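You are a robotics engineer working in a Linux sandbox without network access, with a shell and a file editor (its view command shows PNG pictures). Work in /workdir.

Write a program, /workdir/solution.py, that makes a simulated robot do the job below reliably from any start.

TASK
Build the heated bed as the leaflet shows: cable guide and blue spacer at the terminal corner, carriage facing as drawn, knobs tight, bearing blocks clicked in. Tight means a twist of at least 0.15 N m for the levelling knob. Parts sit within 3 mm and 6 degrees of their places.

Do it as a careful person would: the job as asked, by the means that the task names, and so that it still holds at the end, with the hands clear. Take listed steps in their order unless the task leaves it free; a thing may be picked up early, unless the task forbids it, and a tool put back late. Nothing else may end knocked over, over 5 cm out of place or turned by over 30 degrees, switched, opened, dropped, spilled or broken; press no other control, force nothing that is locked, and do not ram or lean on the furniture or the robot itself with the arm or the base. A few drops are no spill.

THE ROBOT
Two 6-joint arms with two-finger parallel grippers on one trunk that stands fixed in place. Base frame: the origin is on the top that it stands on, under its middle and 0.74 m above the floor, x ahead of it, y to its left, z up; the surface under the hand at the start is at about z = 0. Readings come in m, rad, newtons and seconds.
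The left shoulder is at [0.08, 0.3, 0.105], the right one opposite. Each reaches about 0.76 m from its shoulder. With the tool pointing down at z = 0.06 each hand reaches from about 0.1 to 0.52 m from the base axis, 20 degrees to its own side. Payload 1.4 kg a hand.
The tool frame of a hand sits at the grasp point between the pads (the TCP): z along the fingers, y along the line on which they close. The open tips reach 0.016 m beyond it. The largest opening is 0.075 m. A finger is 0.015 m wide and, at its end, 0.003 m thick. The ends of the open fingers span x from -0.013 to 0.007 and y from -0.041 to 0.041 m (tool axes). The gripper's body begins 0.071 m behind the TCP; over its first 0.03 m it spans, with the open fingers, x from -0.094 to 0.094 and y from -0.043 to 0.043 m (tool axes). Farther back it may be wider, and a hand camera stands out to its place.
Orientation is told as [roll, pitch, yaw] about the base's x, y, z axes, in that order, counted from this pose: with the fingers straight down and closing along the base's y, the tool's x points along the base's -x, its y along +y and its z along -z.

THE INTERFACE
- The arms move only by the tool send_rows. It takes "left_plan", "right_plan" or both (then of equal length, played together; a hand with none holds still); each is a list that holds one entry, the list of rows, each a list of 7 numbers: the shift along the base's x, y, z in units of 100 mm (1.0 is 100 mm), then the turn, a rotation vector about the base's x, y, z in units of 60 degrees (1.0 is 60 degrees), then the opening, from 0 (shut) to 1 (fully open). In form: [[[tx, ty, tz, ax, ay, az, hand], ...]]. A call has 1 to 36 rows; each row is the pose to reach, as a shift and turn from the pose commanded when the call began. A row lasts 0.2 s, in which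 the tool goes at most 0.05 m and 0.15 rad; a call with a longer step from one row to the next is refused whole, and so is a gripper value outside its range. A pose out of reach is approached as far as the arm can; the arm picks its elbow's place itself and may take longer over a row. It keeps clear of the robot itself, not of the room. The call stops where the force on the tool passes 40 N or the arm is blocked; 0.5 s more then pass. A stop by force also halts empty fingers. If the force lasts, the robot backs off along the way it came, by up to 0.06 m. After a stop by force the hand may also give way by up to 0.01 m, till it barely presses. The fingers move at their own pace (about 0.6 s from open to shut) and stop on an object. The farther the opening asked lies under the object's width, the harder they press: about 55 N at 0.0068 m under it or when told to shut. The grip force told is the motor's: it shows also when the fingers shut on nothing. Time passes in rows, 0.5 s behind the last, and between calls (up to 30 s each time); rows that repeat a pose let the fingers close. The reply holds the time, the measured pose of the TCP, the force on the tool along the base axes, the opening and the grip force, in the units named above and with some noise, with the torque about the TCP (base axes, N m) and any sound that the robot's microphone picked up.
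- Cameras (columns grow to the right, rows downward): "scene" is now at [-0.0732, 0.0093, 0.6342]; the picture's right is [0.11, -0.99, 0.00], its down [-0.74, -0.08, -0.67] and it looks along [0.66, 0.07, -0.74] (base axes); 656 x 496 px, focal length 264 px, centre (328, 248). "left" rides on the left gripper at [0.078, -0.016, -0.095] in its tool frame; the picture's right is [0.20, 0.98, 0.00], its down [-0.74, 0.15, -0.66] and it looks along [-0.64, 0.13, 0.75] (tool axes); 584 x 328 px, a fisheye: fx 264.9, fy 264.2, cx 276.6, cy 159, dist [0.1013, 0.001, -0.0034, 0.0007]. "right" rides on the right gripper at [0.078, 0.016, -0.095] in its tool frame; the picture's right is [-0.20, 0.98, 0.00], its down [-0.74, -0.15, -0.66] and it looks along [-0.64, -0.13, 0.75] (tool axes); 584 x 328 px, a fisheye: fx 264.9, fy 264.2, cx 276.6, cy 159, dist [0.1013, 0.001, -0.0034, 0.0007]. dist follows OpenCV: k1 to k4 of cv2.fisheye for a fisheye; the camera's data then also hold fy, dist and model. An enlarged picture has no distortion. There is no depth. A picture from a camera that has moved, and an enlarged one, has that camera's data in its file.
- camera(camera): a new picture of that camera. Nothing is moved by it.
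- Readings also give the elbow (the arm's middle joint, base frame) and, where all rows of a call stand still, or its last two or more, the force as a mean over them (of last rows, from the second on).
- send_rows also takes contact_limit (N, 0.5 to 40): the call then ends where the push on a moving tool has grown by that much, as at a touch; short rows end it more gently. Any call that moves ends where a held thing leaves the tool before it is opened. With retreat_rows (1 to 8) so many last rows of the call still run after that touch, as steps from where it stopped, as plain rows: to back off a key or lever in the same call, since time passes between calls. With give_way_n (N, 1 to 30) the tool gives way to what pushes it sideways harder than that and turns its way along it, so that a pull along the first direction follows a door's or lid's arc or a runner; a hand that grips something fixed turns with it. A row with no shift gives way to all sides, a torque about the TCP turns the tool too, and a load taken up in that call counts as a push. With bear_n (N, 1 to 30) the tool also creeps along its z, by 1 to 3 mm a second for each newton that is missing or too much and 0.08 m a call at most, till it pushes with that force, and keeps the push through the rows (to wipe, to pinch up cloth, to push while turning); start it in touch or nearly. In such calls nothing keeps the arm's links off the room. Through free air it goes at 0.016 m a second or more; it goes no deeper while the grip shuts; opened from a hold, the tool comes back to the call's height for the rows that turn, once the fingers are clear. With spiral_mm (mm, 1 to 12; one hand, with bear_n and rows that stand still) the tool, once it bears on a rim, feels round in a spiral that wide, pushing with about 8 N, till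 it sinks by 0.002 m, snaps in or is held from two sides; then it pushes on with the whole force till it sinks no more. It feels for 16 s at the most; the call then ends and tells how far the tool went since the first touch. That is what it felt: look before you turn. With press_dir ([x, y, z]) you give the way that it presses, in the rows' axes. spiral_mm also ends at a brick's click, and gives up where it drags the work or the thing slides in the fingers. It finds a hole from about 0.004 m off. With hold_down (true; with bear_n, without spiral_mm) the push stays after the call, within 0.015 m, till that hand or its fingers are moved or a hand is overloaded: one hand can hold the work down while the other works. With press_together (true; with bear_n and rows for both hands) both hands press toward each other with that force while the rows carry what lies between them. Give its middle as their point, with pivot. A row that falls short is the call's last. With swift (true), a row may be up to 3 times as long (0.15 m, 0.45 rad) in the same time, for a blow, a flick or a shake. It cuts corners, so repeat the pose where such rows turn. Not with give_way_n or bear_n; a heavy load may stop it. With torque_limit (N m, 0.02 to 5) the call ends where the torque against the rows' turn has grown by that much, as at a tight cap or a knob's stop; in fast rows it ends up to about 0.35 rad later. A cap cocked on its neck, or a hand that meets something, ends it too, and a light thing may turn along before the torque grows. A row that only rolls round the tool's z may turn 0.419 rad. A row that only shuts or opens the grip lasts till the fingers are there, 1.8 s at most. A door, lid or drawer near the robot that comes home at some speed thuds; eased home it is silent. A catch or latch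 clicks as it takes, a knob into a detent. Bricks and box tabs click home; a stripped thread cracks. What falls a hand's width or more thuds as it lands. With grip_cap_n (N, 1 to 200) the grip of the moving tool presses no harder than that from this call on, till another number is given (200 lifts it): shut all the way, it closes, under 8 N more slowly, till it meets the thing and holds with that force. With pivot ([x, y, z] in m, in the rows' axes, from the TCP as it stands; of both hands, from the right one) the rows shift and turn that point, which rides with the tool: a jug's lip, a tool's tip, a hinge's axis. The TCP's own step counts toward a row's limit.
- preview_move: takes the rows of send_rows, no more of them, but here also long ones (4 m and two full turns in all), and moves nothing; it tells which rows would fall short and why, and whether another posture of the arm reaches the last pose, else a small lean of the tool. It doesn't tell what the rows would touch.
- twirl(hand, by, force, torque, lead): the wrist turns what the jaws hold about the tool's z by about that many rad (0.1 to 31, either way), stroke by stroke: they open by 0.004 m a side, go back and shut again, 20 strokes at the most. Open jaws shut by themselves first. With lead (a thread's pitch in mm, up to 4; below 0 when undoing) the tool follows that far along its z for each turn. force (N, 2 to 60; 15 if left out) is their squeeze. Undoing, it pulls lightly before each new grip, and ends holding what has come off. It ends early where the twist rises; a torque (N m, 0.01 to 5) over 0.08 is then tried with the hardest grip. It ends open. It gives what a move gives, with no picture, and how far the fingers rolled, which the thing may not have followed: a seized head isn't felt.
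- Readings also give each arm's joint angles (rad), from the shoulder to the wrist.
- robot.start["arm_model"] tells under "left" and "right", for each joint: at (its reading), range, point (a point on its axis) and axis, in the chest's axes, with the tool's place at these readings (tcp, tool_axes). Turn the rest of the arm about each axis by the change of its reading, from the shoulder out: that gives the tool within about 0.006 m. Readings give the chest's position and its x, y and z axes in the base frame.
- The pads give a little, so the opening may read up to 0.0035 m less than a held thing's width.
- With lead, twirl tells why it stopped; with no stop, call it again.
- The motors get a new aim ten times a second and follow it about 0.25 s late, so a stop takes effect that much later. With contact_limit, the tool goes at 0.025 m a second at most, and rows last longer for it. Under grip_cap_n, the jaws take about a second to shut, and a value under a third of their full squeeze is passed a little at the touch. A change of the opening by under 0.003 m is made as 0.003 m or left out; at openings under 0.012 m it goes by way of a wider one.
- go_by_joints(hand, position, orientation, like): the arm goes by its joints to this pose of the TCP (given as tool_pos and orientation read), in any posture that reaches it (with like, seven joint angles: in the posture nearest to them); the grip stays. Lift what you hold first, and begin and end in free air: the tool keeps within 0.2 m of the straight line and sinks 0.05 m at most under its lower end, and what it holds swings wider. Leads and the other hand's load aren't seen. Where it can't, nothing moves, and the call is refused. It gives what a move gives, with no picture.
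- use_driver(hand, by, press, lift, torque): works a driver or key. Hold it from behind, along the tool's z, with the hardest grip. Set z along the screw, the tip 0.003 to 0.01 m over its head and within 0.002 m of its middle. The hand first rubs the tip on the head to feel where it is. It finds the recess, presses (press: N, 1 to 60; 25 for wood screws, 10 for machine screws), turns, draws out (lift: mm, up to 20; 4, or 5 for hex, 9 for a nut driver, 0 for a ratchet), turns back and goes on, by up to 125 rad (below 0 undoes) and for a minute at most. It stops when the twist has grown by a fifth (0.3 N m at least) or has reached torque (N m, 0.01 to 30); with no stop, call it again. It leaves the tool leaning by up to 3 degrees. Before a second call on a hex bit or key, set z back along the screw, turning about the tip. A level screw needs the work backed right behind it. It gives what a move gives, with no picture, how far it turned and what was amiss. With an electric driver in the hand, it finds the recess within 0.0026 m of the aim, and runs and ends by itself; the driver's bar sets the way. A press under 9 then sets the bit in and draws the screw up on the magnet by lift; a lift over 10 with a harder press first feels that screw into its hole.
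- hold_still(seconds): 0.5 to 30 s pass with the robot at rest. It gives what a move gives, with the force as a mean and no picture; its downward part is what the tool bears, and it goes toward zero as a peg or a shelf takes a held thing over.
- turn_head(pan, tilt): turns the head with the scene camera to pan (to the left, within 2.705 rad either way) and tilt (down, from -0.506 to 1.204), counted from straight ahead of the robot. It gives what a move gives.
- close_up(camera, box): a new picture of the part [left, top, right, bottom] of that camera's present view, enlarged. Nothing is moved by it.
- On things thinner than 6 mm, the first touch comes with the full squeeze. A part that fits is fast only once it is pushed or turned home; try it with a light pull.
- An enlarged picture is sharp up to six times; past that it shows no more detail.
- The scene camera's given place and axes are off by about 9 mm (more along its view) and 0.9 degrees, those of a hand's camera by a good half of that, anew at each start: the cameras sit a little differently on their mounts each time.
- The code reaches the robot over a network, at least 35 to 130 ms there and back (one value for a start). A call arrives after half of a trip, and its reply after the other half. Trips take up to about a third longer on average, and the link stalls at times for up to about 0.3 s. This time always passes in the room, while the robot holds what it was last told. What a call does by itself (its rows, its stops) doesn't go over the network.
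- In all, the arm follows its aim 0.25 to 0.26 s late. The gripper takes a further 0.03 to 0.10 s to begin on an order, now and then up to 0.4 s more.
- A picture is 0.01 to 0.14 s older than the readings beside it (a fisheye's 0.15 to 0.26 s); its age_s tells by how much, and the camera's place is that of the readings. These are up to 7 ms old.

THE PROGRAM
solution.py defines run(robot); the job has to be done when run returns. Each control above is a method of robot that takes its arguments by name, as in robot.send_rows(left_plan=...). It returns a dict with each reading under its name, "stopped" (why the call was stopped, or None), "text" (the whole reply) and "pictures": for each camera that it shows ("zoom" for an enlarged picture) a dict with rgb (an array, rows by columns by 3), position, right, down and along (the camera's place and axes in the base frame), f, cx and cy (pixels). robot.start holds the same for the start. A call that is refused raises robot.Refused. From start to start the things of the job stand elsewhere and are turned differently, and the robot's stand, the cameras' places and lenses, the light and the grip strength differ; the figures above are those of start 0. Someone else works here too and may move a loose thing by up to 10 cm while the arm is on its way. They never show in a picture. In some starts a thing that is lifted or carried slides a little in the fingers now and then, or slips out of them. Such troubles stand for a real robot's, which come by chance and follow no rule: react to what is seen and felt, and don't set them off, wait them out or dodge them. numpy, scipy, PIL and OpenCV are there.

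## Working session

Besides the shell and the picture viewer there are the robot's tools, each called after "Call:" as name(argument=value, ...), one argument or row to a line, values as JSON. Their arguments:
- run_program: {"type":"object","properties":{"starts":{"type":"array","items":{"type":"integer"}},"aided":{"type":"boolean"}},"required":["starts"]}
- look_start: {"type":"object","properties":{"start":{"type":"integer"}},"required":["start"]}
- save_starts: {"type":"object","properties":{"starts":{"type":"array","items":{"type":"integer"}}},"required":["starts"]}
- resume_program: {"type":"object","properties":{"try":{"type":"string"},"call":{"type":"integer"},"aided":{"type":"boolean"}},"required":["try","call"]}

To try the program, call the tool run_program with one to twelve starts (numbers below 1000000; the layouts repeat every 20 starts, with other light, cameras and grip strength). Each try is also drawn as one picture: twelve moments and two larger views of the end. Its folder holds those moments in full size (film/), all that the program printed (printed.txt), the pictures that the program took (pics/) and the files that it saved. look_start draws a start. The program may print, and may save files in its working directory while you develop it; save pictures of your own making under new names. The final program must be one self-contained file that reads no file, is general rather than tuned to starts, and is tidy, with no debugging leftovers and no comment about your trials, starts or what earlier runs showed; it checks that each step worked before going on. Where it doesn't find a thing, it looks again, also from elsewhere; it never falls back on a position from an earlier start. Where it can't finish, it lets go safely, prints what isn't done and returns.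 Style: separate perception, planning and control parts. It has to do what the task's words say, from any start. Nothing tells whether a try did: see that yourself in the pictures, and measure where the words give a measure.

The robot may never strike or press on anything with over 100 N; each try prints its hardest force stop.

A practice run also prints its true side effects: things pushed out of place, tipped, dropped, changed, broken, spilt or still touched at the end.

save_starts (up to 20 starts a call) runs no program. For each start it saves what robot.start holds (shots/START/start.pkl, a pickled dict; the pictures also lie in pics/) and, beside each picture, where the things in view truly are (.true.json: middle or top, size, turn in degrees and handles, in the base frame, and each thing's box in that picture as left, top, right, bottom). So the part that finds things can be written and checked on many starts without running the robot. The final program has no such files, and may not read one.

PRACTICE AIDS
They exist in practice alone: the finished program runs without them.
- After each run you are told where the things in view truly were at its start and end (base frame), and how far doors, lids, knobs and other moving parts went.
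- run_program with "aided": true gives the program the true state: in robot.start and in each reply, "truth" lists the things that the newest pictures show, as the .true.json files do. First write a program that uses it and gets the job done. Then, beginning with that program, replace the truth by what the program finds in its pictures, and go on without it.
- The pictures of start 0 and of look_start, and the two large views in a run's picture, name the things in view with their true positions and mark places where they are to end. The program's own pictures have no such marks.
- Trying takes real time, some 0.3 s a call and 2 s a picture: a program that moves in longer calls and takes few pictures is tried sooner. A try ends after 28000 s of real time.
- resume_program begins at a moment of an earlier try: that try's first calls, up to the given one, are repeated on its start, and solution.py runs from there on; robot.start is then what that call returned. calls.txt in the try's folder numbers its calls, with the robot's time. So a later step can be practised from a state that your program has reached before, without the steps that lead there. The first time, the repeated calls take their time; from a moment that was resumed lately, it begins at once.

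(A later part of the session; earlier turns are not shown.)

View /workdir/pics/m.png

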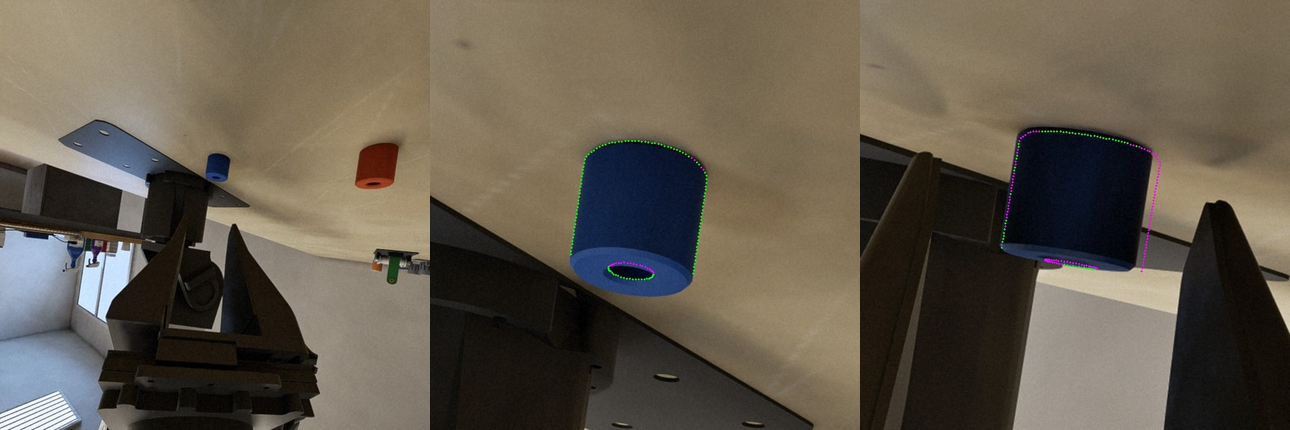

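```bash
cd /workdir; wc -l src/*.py; cat src/00_head.py src/10_models.py
```

```text
   235 src/00_head.py
   228 src/10_models.py
   164 src/20_fit.py
   156 src/30_find.py
   109 src/35_bench.py
   118 src/40_arm.py
   337 src/50_plan.py
   257 src/60_hand.py
   608 src/70_job.py
  2212 total
"""Builds the heated bed of the leaflet with a two-armed robot.

The file has six parts:
  geometry    poses and convex solids
  models      shapes of the parts, the leaflet and the gripper
  perception  pictures, colour search and edge fitting
  planning    arm kinematics, calibration, clearances and grasps
  control     moving one hand in calibrated coordinates
  job         the steps of the leaflet, each with its check

Lengths are in metres and angles in radians unless a name or MM says otherwise.
A pose is a 4 x 4 matrix.  Every part has its origin in the middle of its
underside (the cable guide under its eye) and its z axis up.
"""
import re
from collections import namedtuple
from contextlib import suppress
from copy import copy
from functools import lru_cache, partial
from itertools import product

import cv2
import numpy as np
from scipy.optimize import least_squares
from scipy.spatial import ConvexHull
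from scipy.spatial.transform import Rotation

MM = 1e-3
DEG = np.pi / 180
UP = np.array([0.0, 0.0, 1.0])


class Trouble(Exception):
    """A step did not work; the message says what was seen or felt."""


# ----------------------------------------------------------------------------
# Geometry
# ----------------------------------------------------------------------------

def pose(position=(0, 0, 0), yaw=0.0, rotation=None):
    result = np.eye(4)
    c, s = np.cos(yaw), np.sin(yaw)
    result[:3, :3] = [[c, -s, 0], [s, c, 0], [0, 0, 1]] if rotation is None else rotation
    result[:3, 3] = position
    return result


def turned(vector):
    """The pose that turns by a rotation vector."""
    return pose(rotation=cv2.Rodrigues(np.asarray(vector, float))[0])


def motion(vector):
    """The pose given by a shift and a rotation vector."""
    return pose(vector[:3]) @ turned(vector[3:])


def rotation_vector(transform):
    return Rotation.from_matrix(transform[..., :3, :3]).as_rotvec()


def motion_vector(transform):
    return np.r_[transform[:3, 3], rotation_vector(transform)]


def invert(transform):
    return np.linalg.inv(transform)


def apply(transform, points):
    return np.asarray(points) @ transform[:3, :3].T + transform[:3, 3]


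def difference(goal, start):
    """The shift and the turn about the base's axes that lead from one pose to another."""
    return np.r_[goal[:3, 3] - start[:3, 3], rotation_vector(goal @ invert(start))]


def advanced(start, change):
    return pose(start[:3, 3] + change[:3], rotation=turned(change[3:])[:3, :3] @ start[:3, :3])


def raised(transform, height):
    return pose(height * UP) @ transform


def yaw_of(transform):
    return np.arctan2(transform[1, 0], transform[0, 0])


def lean_of(transform):
    """The angle between a pose's z axis and the vertical."""
    return np.arccos(np.clip(transform[2, 2], -1, 1))


def levelled(transform, height=0.0):
    """The same place and heading, upright at the given height."""
    return pose([transform[0, 3], transform[1, 3], height], yaw_of(transform))


def ground_gap(first, second):
    return np.linalg.norm(first[:2, 3] - second[:2, 3])


def angle_between(first, second):
    return np.linalg.norm(difference(first, second)[3:])


def wrap(angle, period=2 * np.pi):
    return (angle + period / 2) % period - period / 2


def ramp(value, low, high):
    return np.clip((value - low) / (high - low), 0, 1)


def unit(vectors):
    return vectors / (np.linalg.norm(vectors, axis=-1, keepdims=True) + 1e-12)


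def line_edges(start, end, outward, step):
    """Samples of a straight edge as rows of point, tangent and outward direction."""
    start, end = np.asarray(start, float), np.asarray(end, float)
    count = max(2, int(np.linalg.norm(end - start) / step))
    share = (np.arange(count)[:, None] + 0.5) / count
    return np.c_[start + share * (end - start), np.tile(np.r_[unit(end - start), outward], (count, 1))]


def rectangle_edges(x0, x1, y0, y1, z, step, trim=0.0):
    """The sides at y0, x1, y1 and x0 of a level rectangle, without its corners."""
    return [line_edges((x0 + trim, y0, z), (x1 - trim, y0, z), (0, -1, 0), step),
            line_edges((x1, y0 + trim, z), (x1, y1 - trim, z), (1, 0, 0), step),
            line_edges((x0 + trim, y1, z), (x1 - trim, y1, z), (0, 1, 0), step),
            line_edges((x0, y0 + trim, z), (x0, y1 - trim, z), (-1, 0, 0), step)]


def circle_edges(centre, radius, step):
    angles = np.linspace(0, 2 * np.pi, max(12, int(2 * np.pi * radius / step)), endpoint=False)
    out = np.c_[np.cos(angles), np.sin(angles), 0 * angles]
    return np.c_[centre + radius * out, np.cross(UP, out), out]


class Solid:
    """A convex body given by its corners."""

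    def __init__(self, corners):
        corners = np.asarray(corners, float)
        hull = ConvexHull(corners)
        self.corners = corners[np.sort(hull.vertices)]
        pairs = np.unique(np.sort(hull.simplices[:, [0, 1, 1, 2, 2, 0]].reshape(-1, 2)), axis=0)
        self.seams = np.searchsorted(np.sort(hull.vertices), pairs)
        self.planes = np.unique(hull.equations.round(7), axis=0)
        self.centre = self.corners.mean(0)
        self.radius = np.linalg.norm(self.corners - self.centre, axis=1).max()

    def moved(self, transform):
        other = copy(self)
        other.corners = apply(transform, self.corners)
        other.planes = self.planes @ invert(transform)
        other.centre = apply(transform, self.centre)
        return other

    def distance(self, points):
        """A lower bound of the distance to the body; negative inside."""
        return (points @ self.planes[:, :3].T + self.planes[:, 3]).max(-1)

    def hides(self, eye, points, margin, beyond=False):
        """Whether the sight lines to the points (or on past them) meet the body."""
        rays = points - eye
        aside = np.linalg.norm(np.cross(unit(rays), self.centre - eye), axis=1)
        near = np.flatnonzero(aside < self.radius + 2 * abs(margin))
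        room = margin - self.planes[:, :3] @ eye - self.planes[:, 3]
        rate = rays[near] @ self.planes[:, :3].T
        share = room / np.where(abs(rate) < 1e-12, 1e-12, rate)
        enter = np.where(rate < 0, share, 0).max(1, initial=0)
        leave = np.where(rate >= 0, share, np.inf).min(1, initial=np.inf if beyond else 1)
        hidden = np.zeros(len(points), bool)
        hidden[near] = enter < leave
        return hidden

    def rim(self, eye, step):
        """Edge samples along the body's silhouette as seen from the eye."""
        along = unit(self.centre - eye)
        across = unit(np.cross(along, np.eye(3)[np.argmin(abs(along))]))
        rays = self.corners - eye
        flat = np.c_[rays @ across, rays @ np.cross(along, across)] / np.maximum(rays @ along, MM)[:, None]
        order = cv2.convexHull((flat * 1000).astype(np.float32), returnPoints=False)[:, 0]
        start = self.corners[order]
        side = np.roll(start, -1, axis=0) - start
        length = np.linalg.norm(np.cross(side, along), axis=1) + 1e-12
        ends = np.cumsum(length)
        at = np.arange(step / 2, ends[-1], step)
        index = np.searchsorted(ends, at)
        points = start[index] + side[index] * (1 - (ends[index] - at) / length[index])[:, None]
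        return np.c_[points, unit(side[index]), points - self.centre]


def box(x0, x1, y0, y1, z0, z1, bevel=0.0):
    """A box with bevelled edges; all measures in mm."""
    middle = np.array([x0 + x1, y0 + y1, z0 + z1]) / 2
    half = abs(np.array([x1 - x0, y1 - y0, z1 - z0])) / 2
    return Solid([(middle + np.multiply(signs, half - bevel * (1 - axis))) * MM
                  for signs in product((-1, 1), repeat=3) for axis in np.eye(3)])


def cylinder(radius, z0, z1, bevel=0.0, at=(0, 0), sides=40):
    """An upright cylinder with bevelled rims; all measures in mm."""
    angles = np.linspace(0, 2 * np.pi, sides, endpoint=False)
    rings = ((radius - bevel, z0), (radius, z0 + bevel), (radius, z1 - bevel), (radius - bevel, z1))
    return Solid(np.vstack([np.c_[at[0] + r * np.cos(angles), at[1] + r * np.sin(angles), np.full(sides, z)]
                            for r, z in rings]) * MM)


def prism(outline, z0, z1):
    """An upright prism on a convex outline; all measures in mm."""
    return Solid([np.array([x, y, z]) * MM for x, y in outline for z in (z0, z1)])


def placed(solids, transform):
    return [solid.moved(transform) for solid in solids]


def unhidden(edges, solids, eye, margin, beyond=False):
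    """The edge samples that none of the solids hides."""
    for solid in solids:
        edges = edges[~solid.hides(eye, edges[:, :3], margin, beyond)]
    return edges


def silhouette(solids, eye, step, fillers=()):
    """Edge samples of the outline of several solids taken as one body."""
    bodies = list(solids) + list(fillers)
    return np.vstack([unhidden(solid.rim(eye, step), [b for b in bodies if b is not solid], eye, 0.25 * MM, True)
                      for solid in solids])


# ----------------------------------------------------------------------------
# Models
# ----------------------------------------------------------------------------

def paint(hue, spread, saturation, sheen=None):
    """A test that gives 1 for colours of this hue (in degrees) and saturation, else 0.

    A bright face that mirrors the light is paler; for it, the saturation sheen is enough.
    """
    def likeness(rgb):
        red, green, blue = rgb[..., 0], rgb[..., 1], rgb[..., 2]
        top = np.maximum(np.maximum(red, green), blue)
        chroma = top - np.minimum(np.minimum(red, green), blue)
        strength = chroma / (top + 4)
        angle = np.arctan2(3 ** 0.5 * (green - blue), 2 * red - green - blue) / DEG
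        strong = ramp(strength, saturation - 0.07, saturation + 0.07) * ramp(chroma, 5, 10)
        if sheen:
            strong = np.maximum(strong, ramp(strength, sheen - 0.03, sheen + 0.03) * ramp(top, 80, 110))
        return strong * ramp(spread - abs(wrap(angle - hue, 360)), -3, 3)
    return likeness


RED, ORANGE, YELLOW = paint(-2, 13, 0.33, 0.13), paint(17, 11, 0.47, 0.24), paint(46, 14, 0.52)
GREEN, BLUE = paint(133, 51, 0.3, 0.12), paint(222, 25, 0.47, 0.2)


def warmth(rgb):
    return (rgb[..., 0] - rgb[..., 2]) / (rgb.max(-1) + 4)


def brightening(inner, outer):
    return np.log((outer.mean(-1) + 8) / (inner.mean(-1) + 8))


def darker(inner, outer):
    return ramp(brightening(inner, outer), 0.2, 0.6)


def black_inside(inner, outer):
    return darker(inner, outer) * ramp(inner.mean(-1), 85, 65)


def black_on_table(inner, outer):
    return black_inside(inner, outer) * ramp(warmth(outer), 0.05, 0.12)


def grey_on_black(inner, outer):
    return black_inside(outer, inner) * ramp(warmth(inner), 0.2, 0.12)


def grey_on_other(inner, outer):
    on_table = ramp(warmth(outer) - warmth(inner), 0.08, 0.18) * ramp(inner.mean(-1), 35, 55)
    return np.maximum(on_table, grey_on_black(inner, outer))


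def stripe(inner, outer):
    return ramp(brightening(outer, inner), 0.04, 0.12) * ramp(inner.mean(-1), 95, 75)


class Shape:
    """A kind of part: its exact and rough solids, its colour and the turn after which it looks the same."""

    def __init__(self, name, solids, rough, colour=None, period=2 * np.pi, hole=None, fillers=()):
        self.name, self.colour, self.period, self.hole = name, colour, period, hole
        self.solids, self.rough, self.fillers = solids, rough, list(fillers)
        self.corners = np.vstack([solid.corners for solid in self.solids])
        self.hull = Solid(self.corners)
        self.centre = (self.corners.min(0) + self.corners.max(0)) / 2
        self.height = self.corners[:, 2].max()
        self.radius = np.linalg.norm(self.corners - self.centre, axis=1).max()

    def step(self, eye, f):
        """The spacing of edge samples that comes to some four pixels."""
        return 4 * np.linalg.norm(eye - self.centre) / f

    def outline(self, eye, f, reach):
        """The edges seen from the eye, in groups of samples, colour test and weight."""
        def leaves(inner, outer):
            return self.colour(inner) * (1 - self.colour(outer))

        step = self.step(eye, f)
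        rim = silhouette(self.solids, eye, step, self.fillers)
        # Seen at a grazing angle, a top face may shine too pale for its colour to be told.
        grazing = eye[2] - self.height < 0.4 * np.linalg.norm(eye[:2])
        groups = [(rim[rim[:, 2] < self.height - MM] if grazing else rim, leaves, 1.0)]
        if self.hole and reach < self.hole[0] * 4 / step and eye[2] > self.hole[1]:
            radius, height, test = self.hole
            groups.append((unhidden(circle_edges(height * UP, radius, step), self.solids[1:], eye, -MM), test, 0.5))
        return groups


STUD_PITCH, STUD_TOP, BED_TOP = 85 * MM, 34 * MM, 4 * MM
STUDS = np.array([(-1, 1, 0), (1, 1, 0), (1, -1, 0), (-1, -1, 0)]) * STUD_PITCH
POCKETS = np.array([(-36, 24, 3), (-36, -24, 3), (36, 0, 3)]) * MM
POCKET_DEPTH = 6 * MM


class Bed(Shape):
    """The bed as it lies; the first stud is the one at the terminal corner."""

    def __init__(self):
        self.studs = [cylinder(2.5, 4, 34, 0.9, stud[:2] / MM, 12) for stud in STUDS]
        self.raised = [box(-62, 62, -62, 62, 4, 9.5), box(-63, -29, 92, 111, 4, 16)]
        body = [box(-110, 110, -110, 110, 0, 4)] + self.raised
        super().__init__("heated bed", body + self.studs, body + [box(-2.5, 2.5, -2.5, 2.5, 4, 34).moved(pose(stud))
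                                                                  for stud in STUDS])
        step = 2.5 * MM
        self.decal = np.vstack(rectangle_edges(*np.array([-108, 108, -108, 108, 4]) * MM, step, 3 * MM))
        self.pad = np.vstack(rectangle_edges(*np.array([-62, 62, -62, 62, 7]) * MM, 2 * step, 4 * MM))
        sides = rectangle_edges(*np.array([-97.2, -72.9, 72.9, 108, 4]) * MM, step / 2, 2 * MM)
        self.patch = np.vstack([sides[0], sides[1], sides[3]])
        lines = [(2.537 + 5.21 * k + 1.32 * side, side) for k in range(-20, 20) for side in (-1, 1)]
        stripes = np.vstack([line_edges((-0.1, y * MM, BED_TOP), (0.1, y * MM, BED_TOP), (0, side, 0), 8 * MM)
                             for y, side in lines])
        x, y = stripes[:, 0] / MM, stripes[:, 1] / MM
        printed = ((abs(x) < 57) & (abs(y) > 84)) | ((x < -70) & (y > 70))
        self.stripes = stripes[~printed & (np.maximum(abs(x), abs(y)) > 66)]

    def outline(self, eye, f, reach):
        def flat(edges):
            return unhidden(edges, self.raised + self.studs, eye, MM)

        groups = [(flat(self.decal), black_on_table if reach > 8 else black_inside, 1.0)]
        if reach > 5:
            return groups + [(self.pad, grey_on_black, 0.5)]
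        sights = self.stripes[:, :3] - eye
        widths = 2.6 * MM * f * np.hypot(sights[:, 0], sights[:, 2]) / (sights ** 2).sum(1)
        shafts = np.vstack([stud.rim(eye, 1.5 * MM) for stud in self.studs])
        shafts = shafts[(abs(shafts[:, 5]) > 0.99) & (np.linalg.norm(shafts[:, :3] - eye, axis=1) < f * 0.5 * MM)]
        return groups + [(flat(self.patch), grey_on_black, 1.0), (shafts, grey_on_black, 0.5),
                         (flat(self.stripes[widths > reach + 1]), stripe, 0.5)]


class Carriage(Shape):
    def __init__(self):
        self.plate = [box(-54.45, 54.45, -49.5, 49.5, 0, 3)]
        for stud in STUDS:
            self.plate.append(box(50, 120, -8.55, 8.55, 0, 3).moved(pose(yaw=np.arctan2(stud[1], stud[0]))))
            self.plate.append(cylinder(11.35, 0, 3, at=stud[:2] / MM, sides=24))
        self.clamp = box(-7.6, 7.6, -21.7, 21.7, 2.4, 28, 0.6)
        self.frames = [box(-14.3, 14.3, -19.3, 19.3, 0, 6).moved(pose(pocket)) for pocket in POCKETS]
        arms = [box(-132, 132, -10, 10, 0, 3).moved(pose(yaw=side * 45 * DEG)) for side in (-1, 1)]
        super().__init__("carriage", self.plate + self.frames + [self.clamp],
                         self.plate[:1] + arms + self.frames + [box(-8, 8, -22, 22, 3, 28)])

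    def outline(self, eye, f, reach):
        step, black = self.step(eye, f), self.frames + [self.clamp]
        groups = [(unhidden(silhouette(self.plate, eye, 1.5 * step), black, eye, 0.3 * MM), grey_on_other, 1.0),
                  (silhouette(black, eye, step), black_inside, 1.0)]
        if reach * step / 4 > 3 * MM:
            return groups
        insides = []
        for x, y, z in POCKETS:
            floor, rim = (rectangle_edges(x - a, x + a, y - b, y + b, z + h, step, 4 * MM)
                          for a, b, h in np.array([(11.4, 16.3, 0), (11.85, 16.75, 5.9)]) * MM)
            insides += [low if (eye - low[0, :3]) @ low[0, 6:] < 0 else high for low, high in zip(floor, rim)]
        return groups + [(unhidden(np.vstack(insides), [self.clamp], eye, 0.5 * MM), grey_on_black, 1.0)]


def brass_on_red(inner, outer):
    return (1 - RED(inner)) * RED(outer)


def make_knob():
    lobe = prism([(19.88, 0), (19.64, 1.57), (19.64, -1.57), (17.6, 3.07), (17.6, -3.07)], 0, 13)
    return Shape("knob", [lobe.moved(pose(yaw=k * 30 * DEG)) for k in range(12)], [cylinder(20.4, 0, 13, sides=12)],
                 RED, 30 * DEG, (5.2 * MM, 13 * MM, brass_on_red), [cylinder(18.3, 0, 13, sides=24)])


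def make_guide():
    prongs = [box(3 * side, 9 * side, 13, 26, 3, 17, 0.8) for side in (-1, 1)]
    solids = [cylinder(9, 0, 4.2, 0.8), box(-8, 8, 0, 15, 0, 4.2, 0.8), box(-9, 9, 13, 26, 0, 8, 0.8)] + prongs
    return Shape("cable guide", solids, [box(-9, 9, -9, 13, 0, 4.2), box(-9, 9, 13, 26, 0, 17)], GREEN)


def make_spacer(name, height, colour):
    return Shape(name, [cylinder(8, 0, height, 0.6)], [cylinder(8.3, 0, height, sides=10)], colour, 0.0,
                 (2.93 * MM, (height - 0.6) * MM, darker))


def yellow_crease(inner, outer):
    return YELLOW(inner) * YELLOW(outer) * ramp(abs(brightening(inner, outer)), 0.03, 0.1)


class Block(Shape):
    def __init__(self):
        section = ((10.3, 0), (11, 0.7), (11, 21), (7, 26))
        corners = [(x * side, y, z) for x, z in section for side in (-1, 1) for y in (-16, 16)]
        solids = [Solid(np.array(corners) * MM)]
        super().__init__("bearing block", solids, solids, YELLOW, np.pi)
        self.creases = np.vstack([line_edges(*np.array([(x * side, y, z) for y in (-13, 13)]) * MM, (side, 0, 1), MM)
                                  for x, z in section[-2:] for side in (-1, 1)])

    def outline(self, eye, f, reach):
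        """The silhouette, and the creases within it, which tell how the block leans."""
        inside = self.creases[self.hull.hides(eye, self.creases[:, :3], -0.5 * MM, True)]
        creases = unhidden(inside, self.solids, eye, -0.3 * MM)
        return super().outline(eye, f, reach) + [(creases, yellow_crease, 1.0)] * (reach < 13)


BED, CARRIAGE, KNOB, GUIDE, BLOCK = Bed(), Carriage(), make_knob(), make_guide(), Block()
SHORT_SPACER, TALL_SPACER = make_spacer("blue spacer", 14, BLUE), make_spacer("orange spacer", 18, ORANGE)
SMALL_SHAPES = (KNOB, BLOCK, GUIDE, TALL_SPACER, SHORT_SPACER)

# A sheet of 420 by 297 mm that leans back from the middle of its lower edge.
LEAFLET = Solid(np.array([(x, y, z) for x, z in ((0, 0), (193, 0), (135, 265)) for y in (-210, 210)]) * MM)

FINGER_TIP = 16 * MM
# Cross-sections of a finger from its tip back: z, least x, greatest x and thickness, in mm in the tool's frame.
FINGER_SECTIONS = ((16, -5, 6, 3), (0, -20, 6.5, 6), (-20, -37, 6.5, 14), (-35, -50, 6.5, 22), (-55, -90, 6.5, 28))
FINGER = [Solid(np.array([(x, y, z) for z, x0, x1, thickness in pair for x in (x0, x1) for y in (0, thickness)]) * MM)
          for pair in zip(FINGER_SECTIONS, FINGER_SECTIONS[1:])]
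FINGER.append(box(-98, 12, 0, 29, -95, -52))
WRIST = [box(-98, 12, -46, 46, -100, -52), box(-80, -8, -36, 36, -220, -95),
         box(-18, 18, -36, 36, -32, 4).moved(pose([78 * MM, 0, -95 * MM]) @ turned([0, -40 * DEG, 0]))]


def fingers(width):
    """The solids of the fingers and their slides in the tool's frame, for an opening."""
    sides = [pose([0, side * width / 2, 0], rotation=np.diag([1, side, 1])) for side in (-1, 1)]
    return [solid.moved(side) for side in sides for solid in FINGER]


# The arm's turret and the camera's mast, each with the berth that the robot gives it.
TURRET = [cylinder(58, 0, 200, sides=12), box(-37, 37, -101, 101, 0, 6)]
MAST = [cylinder(52, 0, 60, sides=12), box(-100, 42, -42, 42, 0, 600)]
```

```bash
cd /workdir; cat src/20_fit.py src/30_find.py
```

```text
# ----------------------------------------------------------------------------
# Perception
# ----------------------------------------------------------------------------

Fit = namedtuple("Fit", "pose support count spread")
TABLE_TINT = np.array([1.0, 0.90, 0.71])


def camera_pose(data):
    u, _, v = np.linalg.svd(np.c_[data["right"], data["down"], data["along"]])
    return pose(data["position"], rotation=u @ v)


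def white_balance(table_pixels):
    """Channel gains that give the table top its usual tint."""
    pixels = table_pixels.reshape(-1, 3).astype(float)
    pixels = pixels[(pixels[:, 0] > 1.04 * pixels[:, 2]) & (pixels[:, 0] < 2.1 * pixels[:, 2])
                    & (pixels[:, 1] > 70)]
    if len(pixels) < 50:
        return np.ones(3)
    gains = TABLE_TINT / np.median(pixels / pixels[:, 1:2], axis=0)
    return gains / gains[1]


class Picture:
    """An undistorted, white-balanced picture with the camera's pose as it was read."""

    def __init__(self, data, gains):
        self.rgb = (data["rgb"] * gains).astype(np.float32)
        self.f = data["f"]
        self.middle = np.array([data["cx"], data["cy"]]) - 0.5
        self.size = np.array(self.rgb.shape[1::-1])
        self.read_pose = camera_pose(data)

    def pixels(self, points):
        """Where points of the camera's frame appear."""
        return self.f * points[..., :2] / np.maximum(points[..., 2:], MM) + self.middle

    def shows(self, points, border=4):
        pixels = self.pixels(points)
        return (points[..., 2] > 0.02) & ((pixels >= border) & (pixels < self.size - border)).all(-1)

    def colours(self, pixels):
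        grid = pixels.astype(np.float32)
        return cv2.remap(self.rgb, grid[..., 0], grid[..., 1], cv2.INTER_LINEAR, borderMode=cv2.BORDER_REPLICATE)

    def ground_point(self, camera, pixel, height):
        """Where a pixel's sight line comes down to the given height."""
        ray = (pixel - self.middle) / self.f @ camera[:3, :2].T + camera[:3, 2]
        return camera[:3, 3] + ray * (height - camera[2, 3]) / np.minimum(ray[..., 2:], -1e-6)

    def window(self, middle, span):
        """The part of the picture around a pixel."""
        part = copy(self)
        part.corner = np.maximum(middle.astype(int) - span, 0)
        part.area = np.s_[part.corner[1]:int(middle[1]) + span, part.corner[0]:int(middle[0]) + span]
        part.rgb, part.middle = self.rgb[part.area], self.middle - part.corner
        return part

    def cover(self, solids):
        """The mask of the pixels that solids of the camera's frame cover."""
        mask = np.zeros(self.rgb.shape[:2], np.uint8)
        for solid in solids:
            if solid.corners[:, 2].max() > 0.01:
                outline = cv2.convexHull(np.clip(self.pixels(solid.corners), -3e4, 3e4).astype(np.float32))
                outline -= 0.6 * unit(outline - outline.mean(0))
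                cv2.fillConvexPoly(mask, (outline * 16).round().astype(np.int32), 1, cv2.LINE_8, 4)
        return mask


def find_edges(picture, pixels, normals, reach, test):
    """Searches along each normal for the colour step that passes the test.

    Returns the offsets in pixels and whether such a step was found.
    """
    depth = 3 if reach < 9 else 6
    steps = np.arange(-reach - depth, reach + depth + 1.0)
    line = pixels[:, None] + steps[None, :, None] * normals[:, None]
    aside = normals[:, None, ::-1] * [1, -1]
    profile = sum(picture.colours(line + k * aside) for k in (-1, 0, 1)) / 3

    def mean(shifts):
        return sum(profile[:, depth + k:depth + k + 2 * reach + 1] for k in shifts) / len(shifts)

    inner, outer = mean(range(-depth, -1)), mean(range(2, depth + 1))
    passed = test(inner, outer)
    contrast = np.maximum(((mean([1]) - mean([-1])) * unit(outer - inner)).sum(-1), 0)
    offsets = steps[depth:-depth]
    best = np.argmax(passed * np.sqrt(contrast) * np.exp(-0.5 * (offsets / reach) ** 2), axis=1)
    rows = np.arange(len(best))
    window = profile[rows[:, None], best[:, None] + depth + np.arange(-3, 4)]
    rise = np.maximum(np.diff(np.einsum("nkc,nc->nk", window, (outer - inner)[rows, best])), 0)
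    weight = np.maximum(rise - 0.3 * rise.max(1, keepdims=True), 0)
    fine = weight @ np.arange(-2.5, 3) / (weight.sum(1) + 1e-9)
    return offsets[best] + fine, (passed[rows, best] > 0.35) & (contrast[rows, best] > 3)


def match_edges(picture, guess, outline, blockers, reach):
    """Pairs the visible edge samples of a model with edges in the picture.

    Each row holds the model's point, the pixel found, the edge's normal and a
    weight, which is nought where nothing was found.
    """
    back = invert(guess)
    eye, blockers = back[:3, 3], placed(blockers, back)
    rows = [np.zeros((0, 8))]
    for edges, test, weight in outline(eye, picture.f, reach):
        edges = unhidden(edges[picture.shows(apply(guess, edges[:, :3]))], blockers, eye, MM)
        if not len(edges):
            continue
        pixels = picture.pixels(apply(guess, edges[:, :3]))
        along, out = (picture.pixels(apply(guess, edges[:, :3] + 0.1 * MM * unit(edges[:, k:k + 3]))) - pixels
                      for k in (3, 6))
        normals = unit(along[:, ::-1] * [1, -1])
        normals *= np.where((normals * out).sum(1) < 0, -1, 1)[:, None]
        offsets, found = find_edges(picture, pixels, normals, reach, test)
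        rows.append(np.c_[edges[:, :3], pixels + offsets[:, None] * normals, normals, weight * found])
    return np.vstack(rows)


def fit_pose(pictures, guess, outline, blockers, leeway, reaches):
    """Fits a model's pose in the camera's frame to pictures taken from one place.

    leeway holds the standard deviations of the guess along and about the
    model's axes; reaches are the search ranges of the rounds, in pixels.
    """
    current = guess
    stiffness = np.diag(1 / np.square(leeway))
    for reach in reaches:
        matches = [match_edges(picture, current, outline, blockers, reach) for picture in pictures]
        focal = np.concatenate([np.full(len(m), p.f) for m, p in zip(matches, pictures)])
        sights = np.vstack([(m[:, 3:5] - p.middle) / p.f for m, p in zip(matches, pictures)])
        matches = np.vstack(matches)
        points, normals, weights = matches[:, :3], matches[:, 5:7], matches[:, 7]
        if np.count_nonzero(weights) < 12:
            return Fit(guess, 0.0, 0, np.diag(np.square(leeway)))
        scale = max(0.6, reach / 3)
        # Neighbouring samples err alike, so together they count as some hundred independent ones.
        share = min(1.0, 150 / weights.sum()) / (0.6 * scale) ** 2
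        for width in (3 * scale, 2 * scale, scale, scale):
            seen = apply(current, points)
            flat = seen[:, :2] / seen[:, 2:]
            errors = focal * ((flat - sights) * normals).sum(1)
            pull = (focal / seen[:, 2])[:, None] * np.c_[normals, -(normals * flat).sum(1)] @ current[:3, :3]
            jacobian = np.c_[pull, np.cross(points, pull)]
            trust = share * weights / (1 + (errors / width) ** 2) ** 2
            normal = jacobian.T @ (jacobian * trust[:, None]) + stiffness
            gradient = jacobian.T @ (trust * errors) + stiffness @ motion_vector(invert(guess) @ current)
            current = current @ motion(-np.linalg.solve(normal, gradient))
    good = (weights > 0) & (abs(errors) < np.maximum(1.2, 0.3 * MM * focal / seen[:, 2]))
    return Fit(current, good.mean(), int(good.sum()), np.linalg.inv(normal))


def fisheye_box(lens, points):
    """The square part of a hand camera's picture that holds the points of its frame."""
    aside = np.linalg.norm(points[:, :2], axis=1) + 1e-9
    angle = np.arctan2(aside, points[:, 2])
    bent = angle * (1 + sum(k * angle ** (2 * n + 2) for n, k in enumerate(lens["dist"])))
    pixels = points[:, :2] * (bent / aside)[:, None] * [lens["f"], lens["fy"]] + [lens["cx"], lens["cy"]]
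    half = np.clip(np.ptp(pixels, axis=0).max() / 2 + 12, 45, 160)
    middle = np.clip((pixels.min(0) + pixels.max(0)) / 2, half, np.array([584, 328]) - half)
    return [int(round(value)) for value in np.r_[middle - half, middle + half]]


Sighting = namedtuple("Sighting", "shape pose overlap")
BENCH_ZONE = np.array([[-0.06, -0.68], [0.74, 0.64]])
CELL = 4 * MM


def on_bench(points):
    return ((points[..., :2] > BENCH_ZONE[0]) & (points[..., :2] < BENCH_ZONE[1])).all(-1)


def bench_grid():
    x, y = np.meshgrid(*(np.arange(low, high, CELL) for low, high in BENCH_ZONE.T), indexing="ij")
    return np.stack([x, y, np.full_like(x, 2 * MM)], -1)


def surface_map(picture, camera, blockers):
    """The bench from above: for each cell, whether it is black, pale or bare table (1), not so (-1) or unseen (0)."""
    points = apply(invert(camera), bench_grid())
    pixels = np.clip(picture.pixels(points), 0, picture.size - 1)
    columns, rows = np.moveaxis(pixels.astype(int), -1, 0)
    seen = picture.shows(points) & (picture.cover(blockers)[rows, columns] == 0) & (points[..., 2] < picture.f * 0.004)
    rgb = picture.colours(pixels)
    warm = ramp(warmth(rgb), 0.12, 0.2)
    bare = rgb.mean(-1)[seen & (warm > 0.5)]
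    black = ramp(rgb.mean(-1) / (np.median(bare) if len(bare) else 170), 0.42, 0.3)
    classes = np.stack([black, (1 - black) * (1 - warm), (1 - black) * warm])
    return ((2 * classes - 1) * seen).astype(np.float32)


def bed_plan(x, y):
    side = np.maximum(abs(x), abs(y))
    return [(side > 0.068) & (side < 0.106), 0.5 * (side < 0.058), (side > 0.114) & (side < 0.135)]


def carriage_plan(x, y):
    gap = np.min([solid.distance(np.stack([x, y, np.full_like(x, MM)], -1)) for solid in CARRIAGE.plate], axis=0)
    return [0 * x, 0 * x, ((gap > 4 * MM) & (gap < 20 * MM)) * 0.6 - (gap < 0)]


def leaflet_plan(x, y):
    sheet = (abs(y) < 0.2) & (x > 0) & (x < 0.03)
    around = ((abs(y) < 0.25) & (x < 0) & (x > -0.03)) | ((abs(abs(y) - 0.245) < 0.025) & (abs(x) < 0.03))
    return [0 * x, sheet, around]


def match_plan(surfaces, plan, radius, yaws):
    """The pose at which a plan view fits the surface map best, and the share of it that does."""
    steps = np.arange(-int(radius / CELL), int(radius / CELL) + 1) * CELL
    x, y = np.meshgrid(steps, steps, indexing="ij")
    best = (-np.inf, None)
    for yaw in yaws:
        kernels = np.array(plan(x * np.cos(yaw) + y * np.sin(yaw), y * np.cos(yaw) - x * np.sin(yaw)), np.float32)
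        scores = sum(cv2.filter2D(surface, -1, kernel, borderType=cv2.BORDER_CONSTANT)
                     for surface, kernel in zip(surfaces, kernels) if kernel.any()) / abs(kernels).sum()
        if scores.max() > best[0]:
            cell = np.unravel_index(scores.argmax(), scores.shape)
            best = (scores.max(), pose([*(BENCH_ZONE[0] + CELL * np.array(cell)), 0], yaw))
    return best[1], best[0]


def terminal_shown(picture, bed):
    """How red the picture is where a bed of the camera's frame has its terminal."""
    top = apply(bed, np.array([[(x, y, 12) for x in range(-58, -32, 4) for y in (96, 106)]]) * MM)
    return (RED(picture.colours(picture.pixels(top))) * picture.shows(top)).mean()


def find_flat(shape, picture, camera, blockers, leeway, yaw=None):
    """Searches a picture for the bed or the carriage; returns its fit in the camera's frame, or None.

    Which way it faces is told from the picture, unless its yaw is roughly known.
    """
    plan = bed_plan if shape is BED else carriage_plan
    rough, share = match_plan(surface_map(picture, camera, blockers), plan, 0.19, np.arange(0, 90, 5) * DEG)
    if share < 0.15:
        return None
    reach = int(np.clip(12 * MM * picture.f / np.linalg.norm(rough[:3, 3] - camera[:3, 3]), 9, 40))
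    reaches = (reach, reach, max(6, reach // 2), 5, 3, 3)
    guesses = [rough @ pose(yaw=quarter * 90 * DEG) for quarter in range(4)]
    fits = [fit_pose([picture], invert(camera) @ guess, shape.outline, blockers, leeway, reaches)
            for guess in guesses if yaw is None or abs(wrap(yaw_of(guess) - yaw)) <= 45 * DEG]
    merits = np.array([terminal_shown(picture, fit.pose) if shape is BED else fit.support for fit in fits])
    best = fits[merits.argmax()]
    clear = np.count_nonzero(merits > merits.max() - (0.3 if shape is BED else 0.06)) == 1
    return best if clear and best.support > 0.55 and best.count > 60 else None


def find_leaflet(surfaces):
    """The middle of the leaflet's lower edge, with x pointing behind it, or None."""
    place, share = match_plan(surfaces, leaflet_plan, 0.28, np.arange(-40, 41, 2) * DEG)
    return place if share > 0.4 else None


def match_blob(picture, camera, shape, blob, unknown, stances):
    """Of the stances, shifted sideways, the one whose silhouette overlaps a blob of pixels best."""
    rows, columns = np.nonzero(blob)
    middle = np.array([columns.mean(), rows.mean()])
    to_camera = invert(camera)
    span = int(1.5 * shape.radius * picture.f / apply(to_camera, picture.ground_point(camera, middle, 0.01))[2]) + 4
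    window = picture.window(middle, span)
    blob, known, corner = blob[window.area], ~unknown[window.area], window.corner
    best = Sighting(shape, None, 0.0)
    for stance in stances:
        centre, aim = apply(stance, shape.centre), middle.copy()
        for _ in range(3):
            place = pose(picture.ground_point(camera, aim, centre[2]) - centre) @ stance
            whole = window.cover(placed(shape.fillers + shape.solids, to_camera @ place)) > 0
            rows, columns = np.nonzero(whole & known)
            if len(rows) < 0.45 * whole.sum() or not len(rows):
                break
            overlap = (whole & blob).sum() / ((whole & known) | blob).sum()
            if overlap > best.overlap:
                best = Sighting(shape, place, overlap)
            aim += middle - corner - [columns.mean(), rows.mean()]
    return best


def upright_stances(shape):
    return [pose(yaw=yaw) for yaw in np.arange(0, shape.period, 15 * DEG)] or [np.eye(4)]


def coloured(picture, shape):
    """The pixels of a shape's colour, and the gaps between them that are too dark to have any."""
    mask = shape.colour(picture.rgb) > 0.5
    bridged = cv2.morphologyEx(mask.astype(np.uint8), cv2.MORPH_CLOSE, np.ones((13, 13), np.uint8))
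    return mask | (bridged > 0) & (picture.rgb.max(-1) < 24)


def find_small_parts(picture, camera, blockers, floor_under):
    """Sightings of the small parts.

    floor_under(shape, eye, sight) gives the height of what a part rests on that
    is seen along a sight line (a function of height), or None where none can be.
    """
    unknown = cv2.dilate(picture.cover(blockers), np.ones((5, 5), np.uint8)) > 0
    sightings = []
    for shape in SMALL_SHAPES:
        mask = (coloured(picture, shape) & ~unknown).astype(np.uint8)
        count, labels, boxes, middles = cv2.connectedComponentsWithStats(mask)
        for label in range(1, count):
            sight = partial(picture.ground_point, camera, middles[label])
            radius = shape.radius * picture.f / np.linalg.norm(sight(shape.centre[2]) - camera[:3, 3])
            if radius < 4 or boxes[label, cv2.CC_STAT_AREA] < 0.3 * radius ** 2:
                continue
            floor = floor_under(shape, camera[:3, 3], sight)
            if floor is None:
                continue
            blob = np.zeros(mask.shape, np.uint8)
            contours = cv2.findContours((labels == label).astype(np.uint8), cv2.RETR_EXTERNAL, cv2.CHAIN_APPROX_SIMPLE)
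            blob = cv2.drawContours(blob, contours[0], -1, 1, cv2.FILLED) > 0
            stances = [raised(stance, floor) for stance in upright_stances(shape)]
            sighting = match_blob(picture, camera, shape, blob, unknown, stances)
            if sighting.overlap > 0.5:
                sightings.append(sighting)
                unknown = unknown | blob
    return sightings
```

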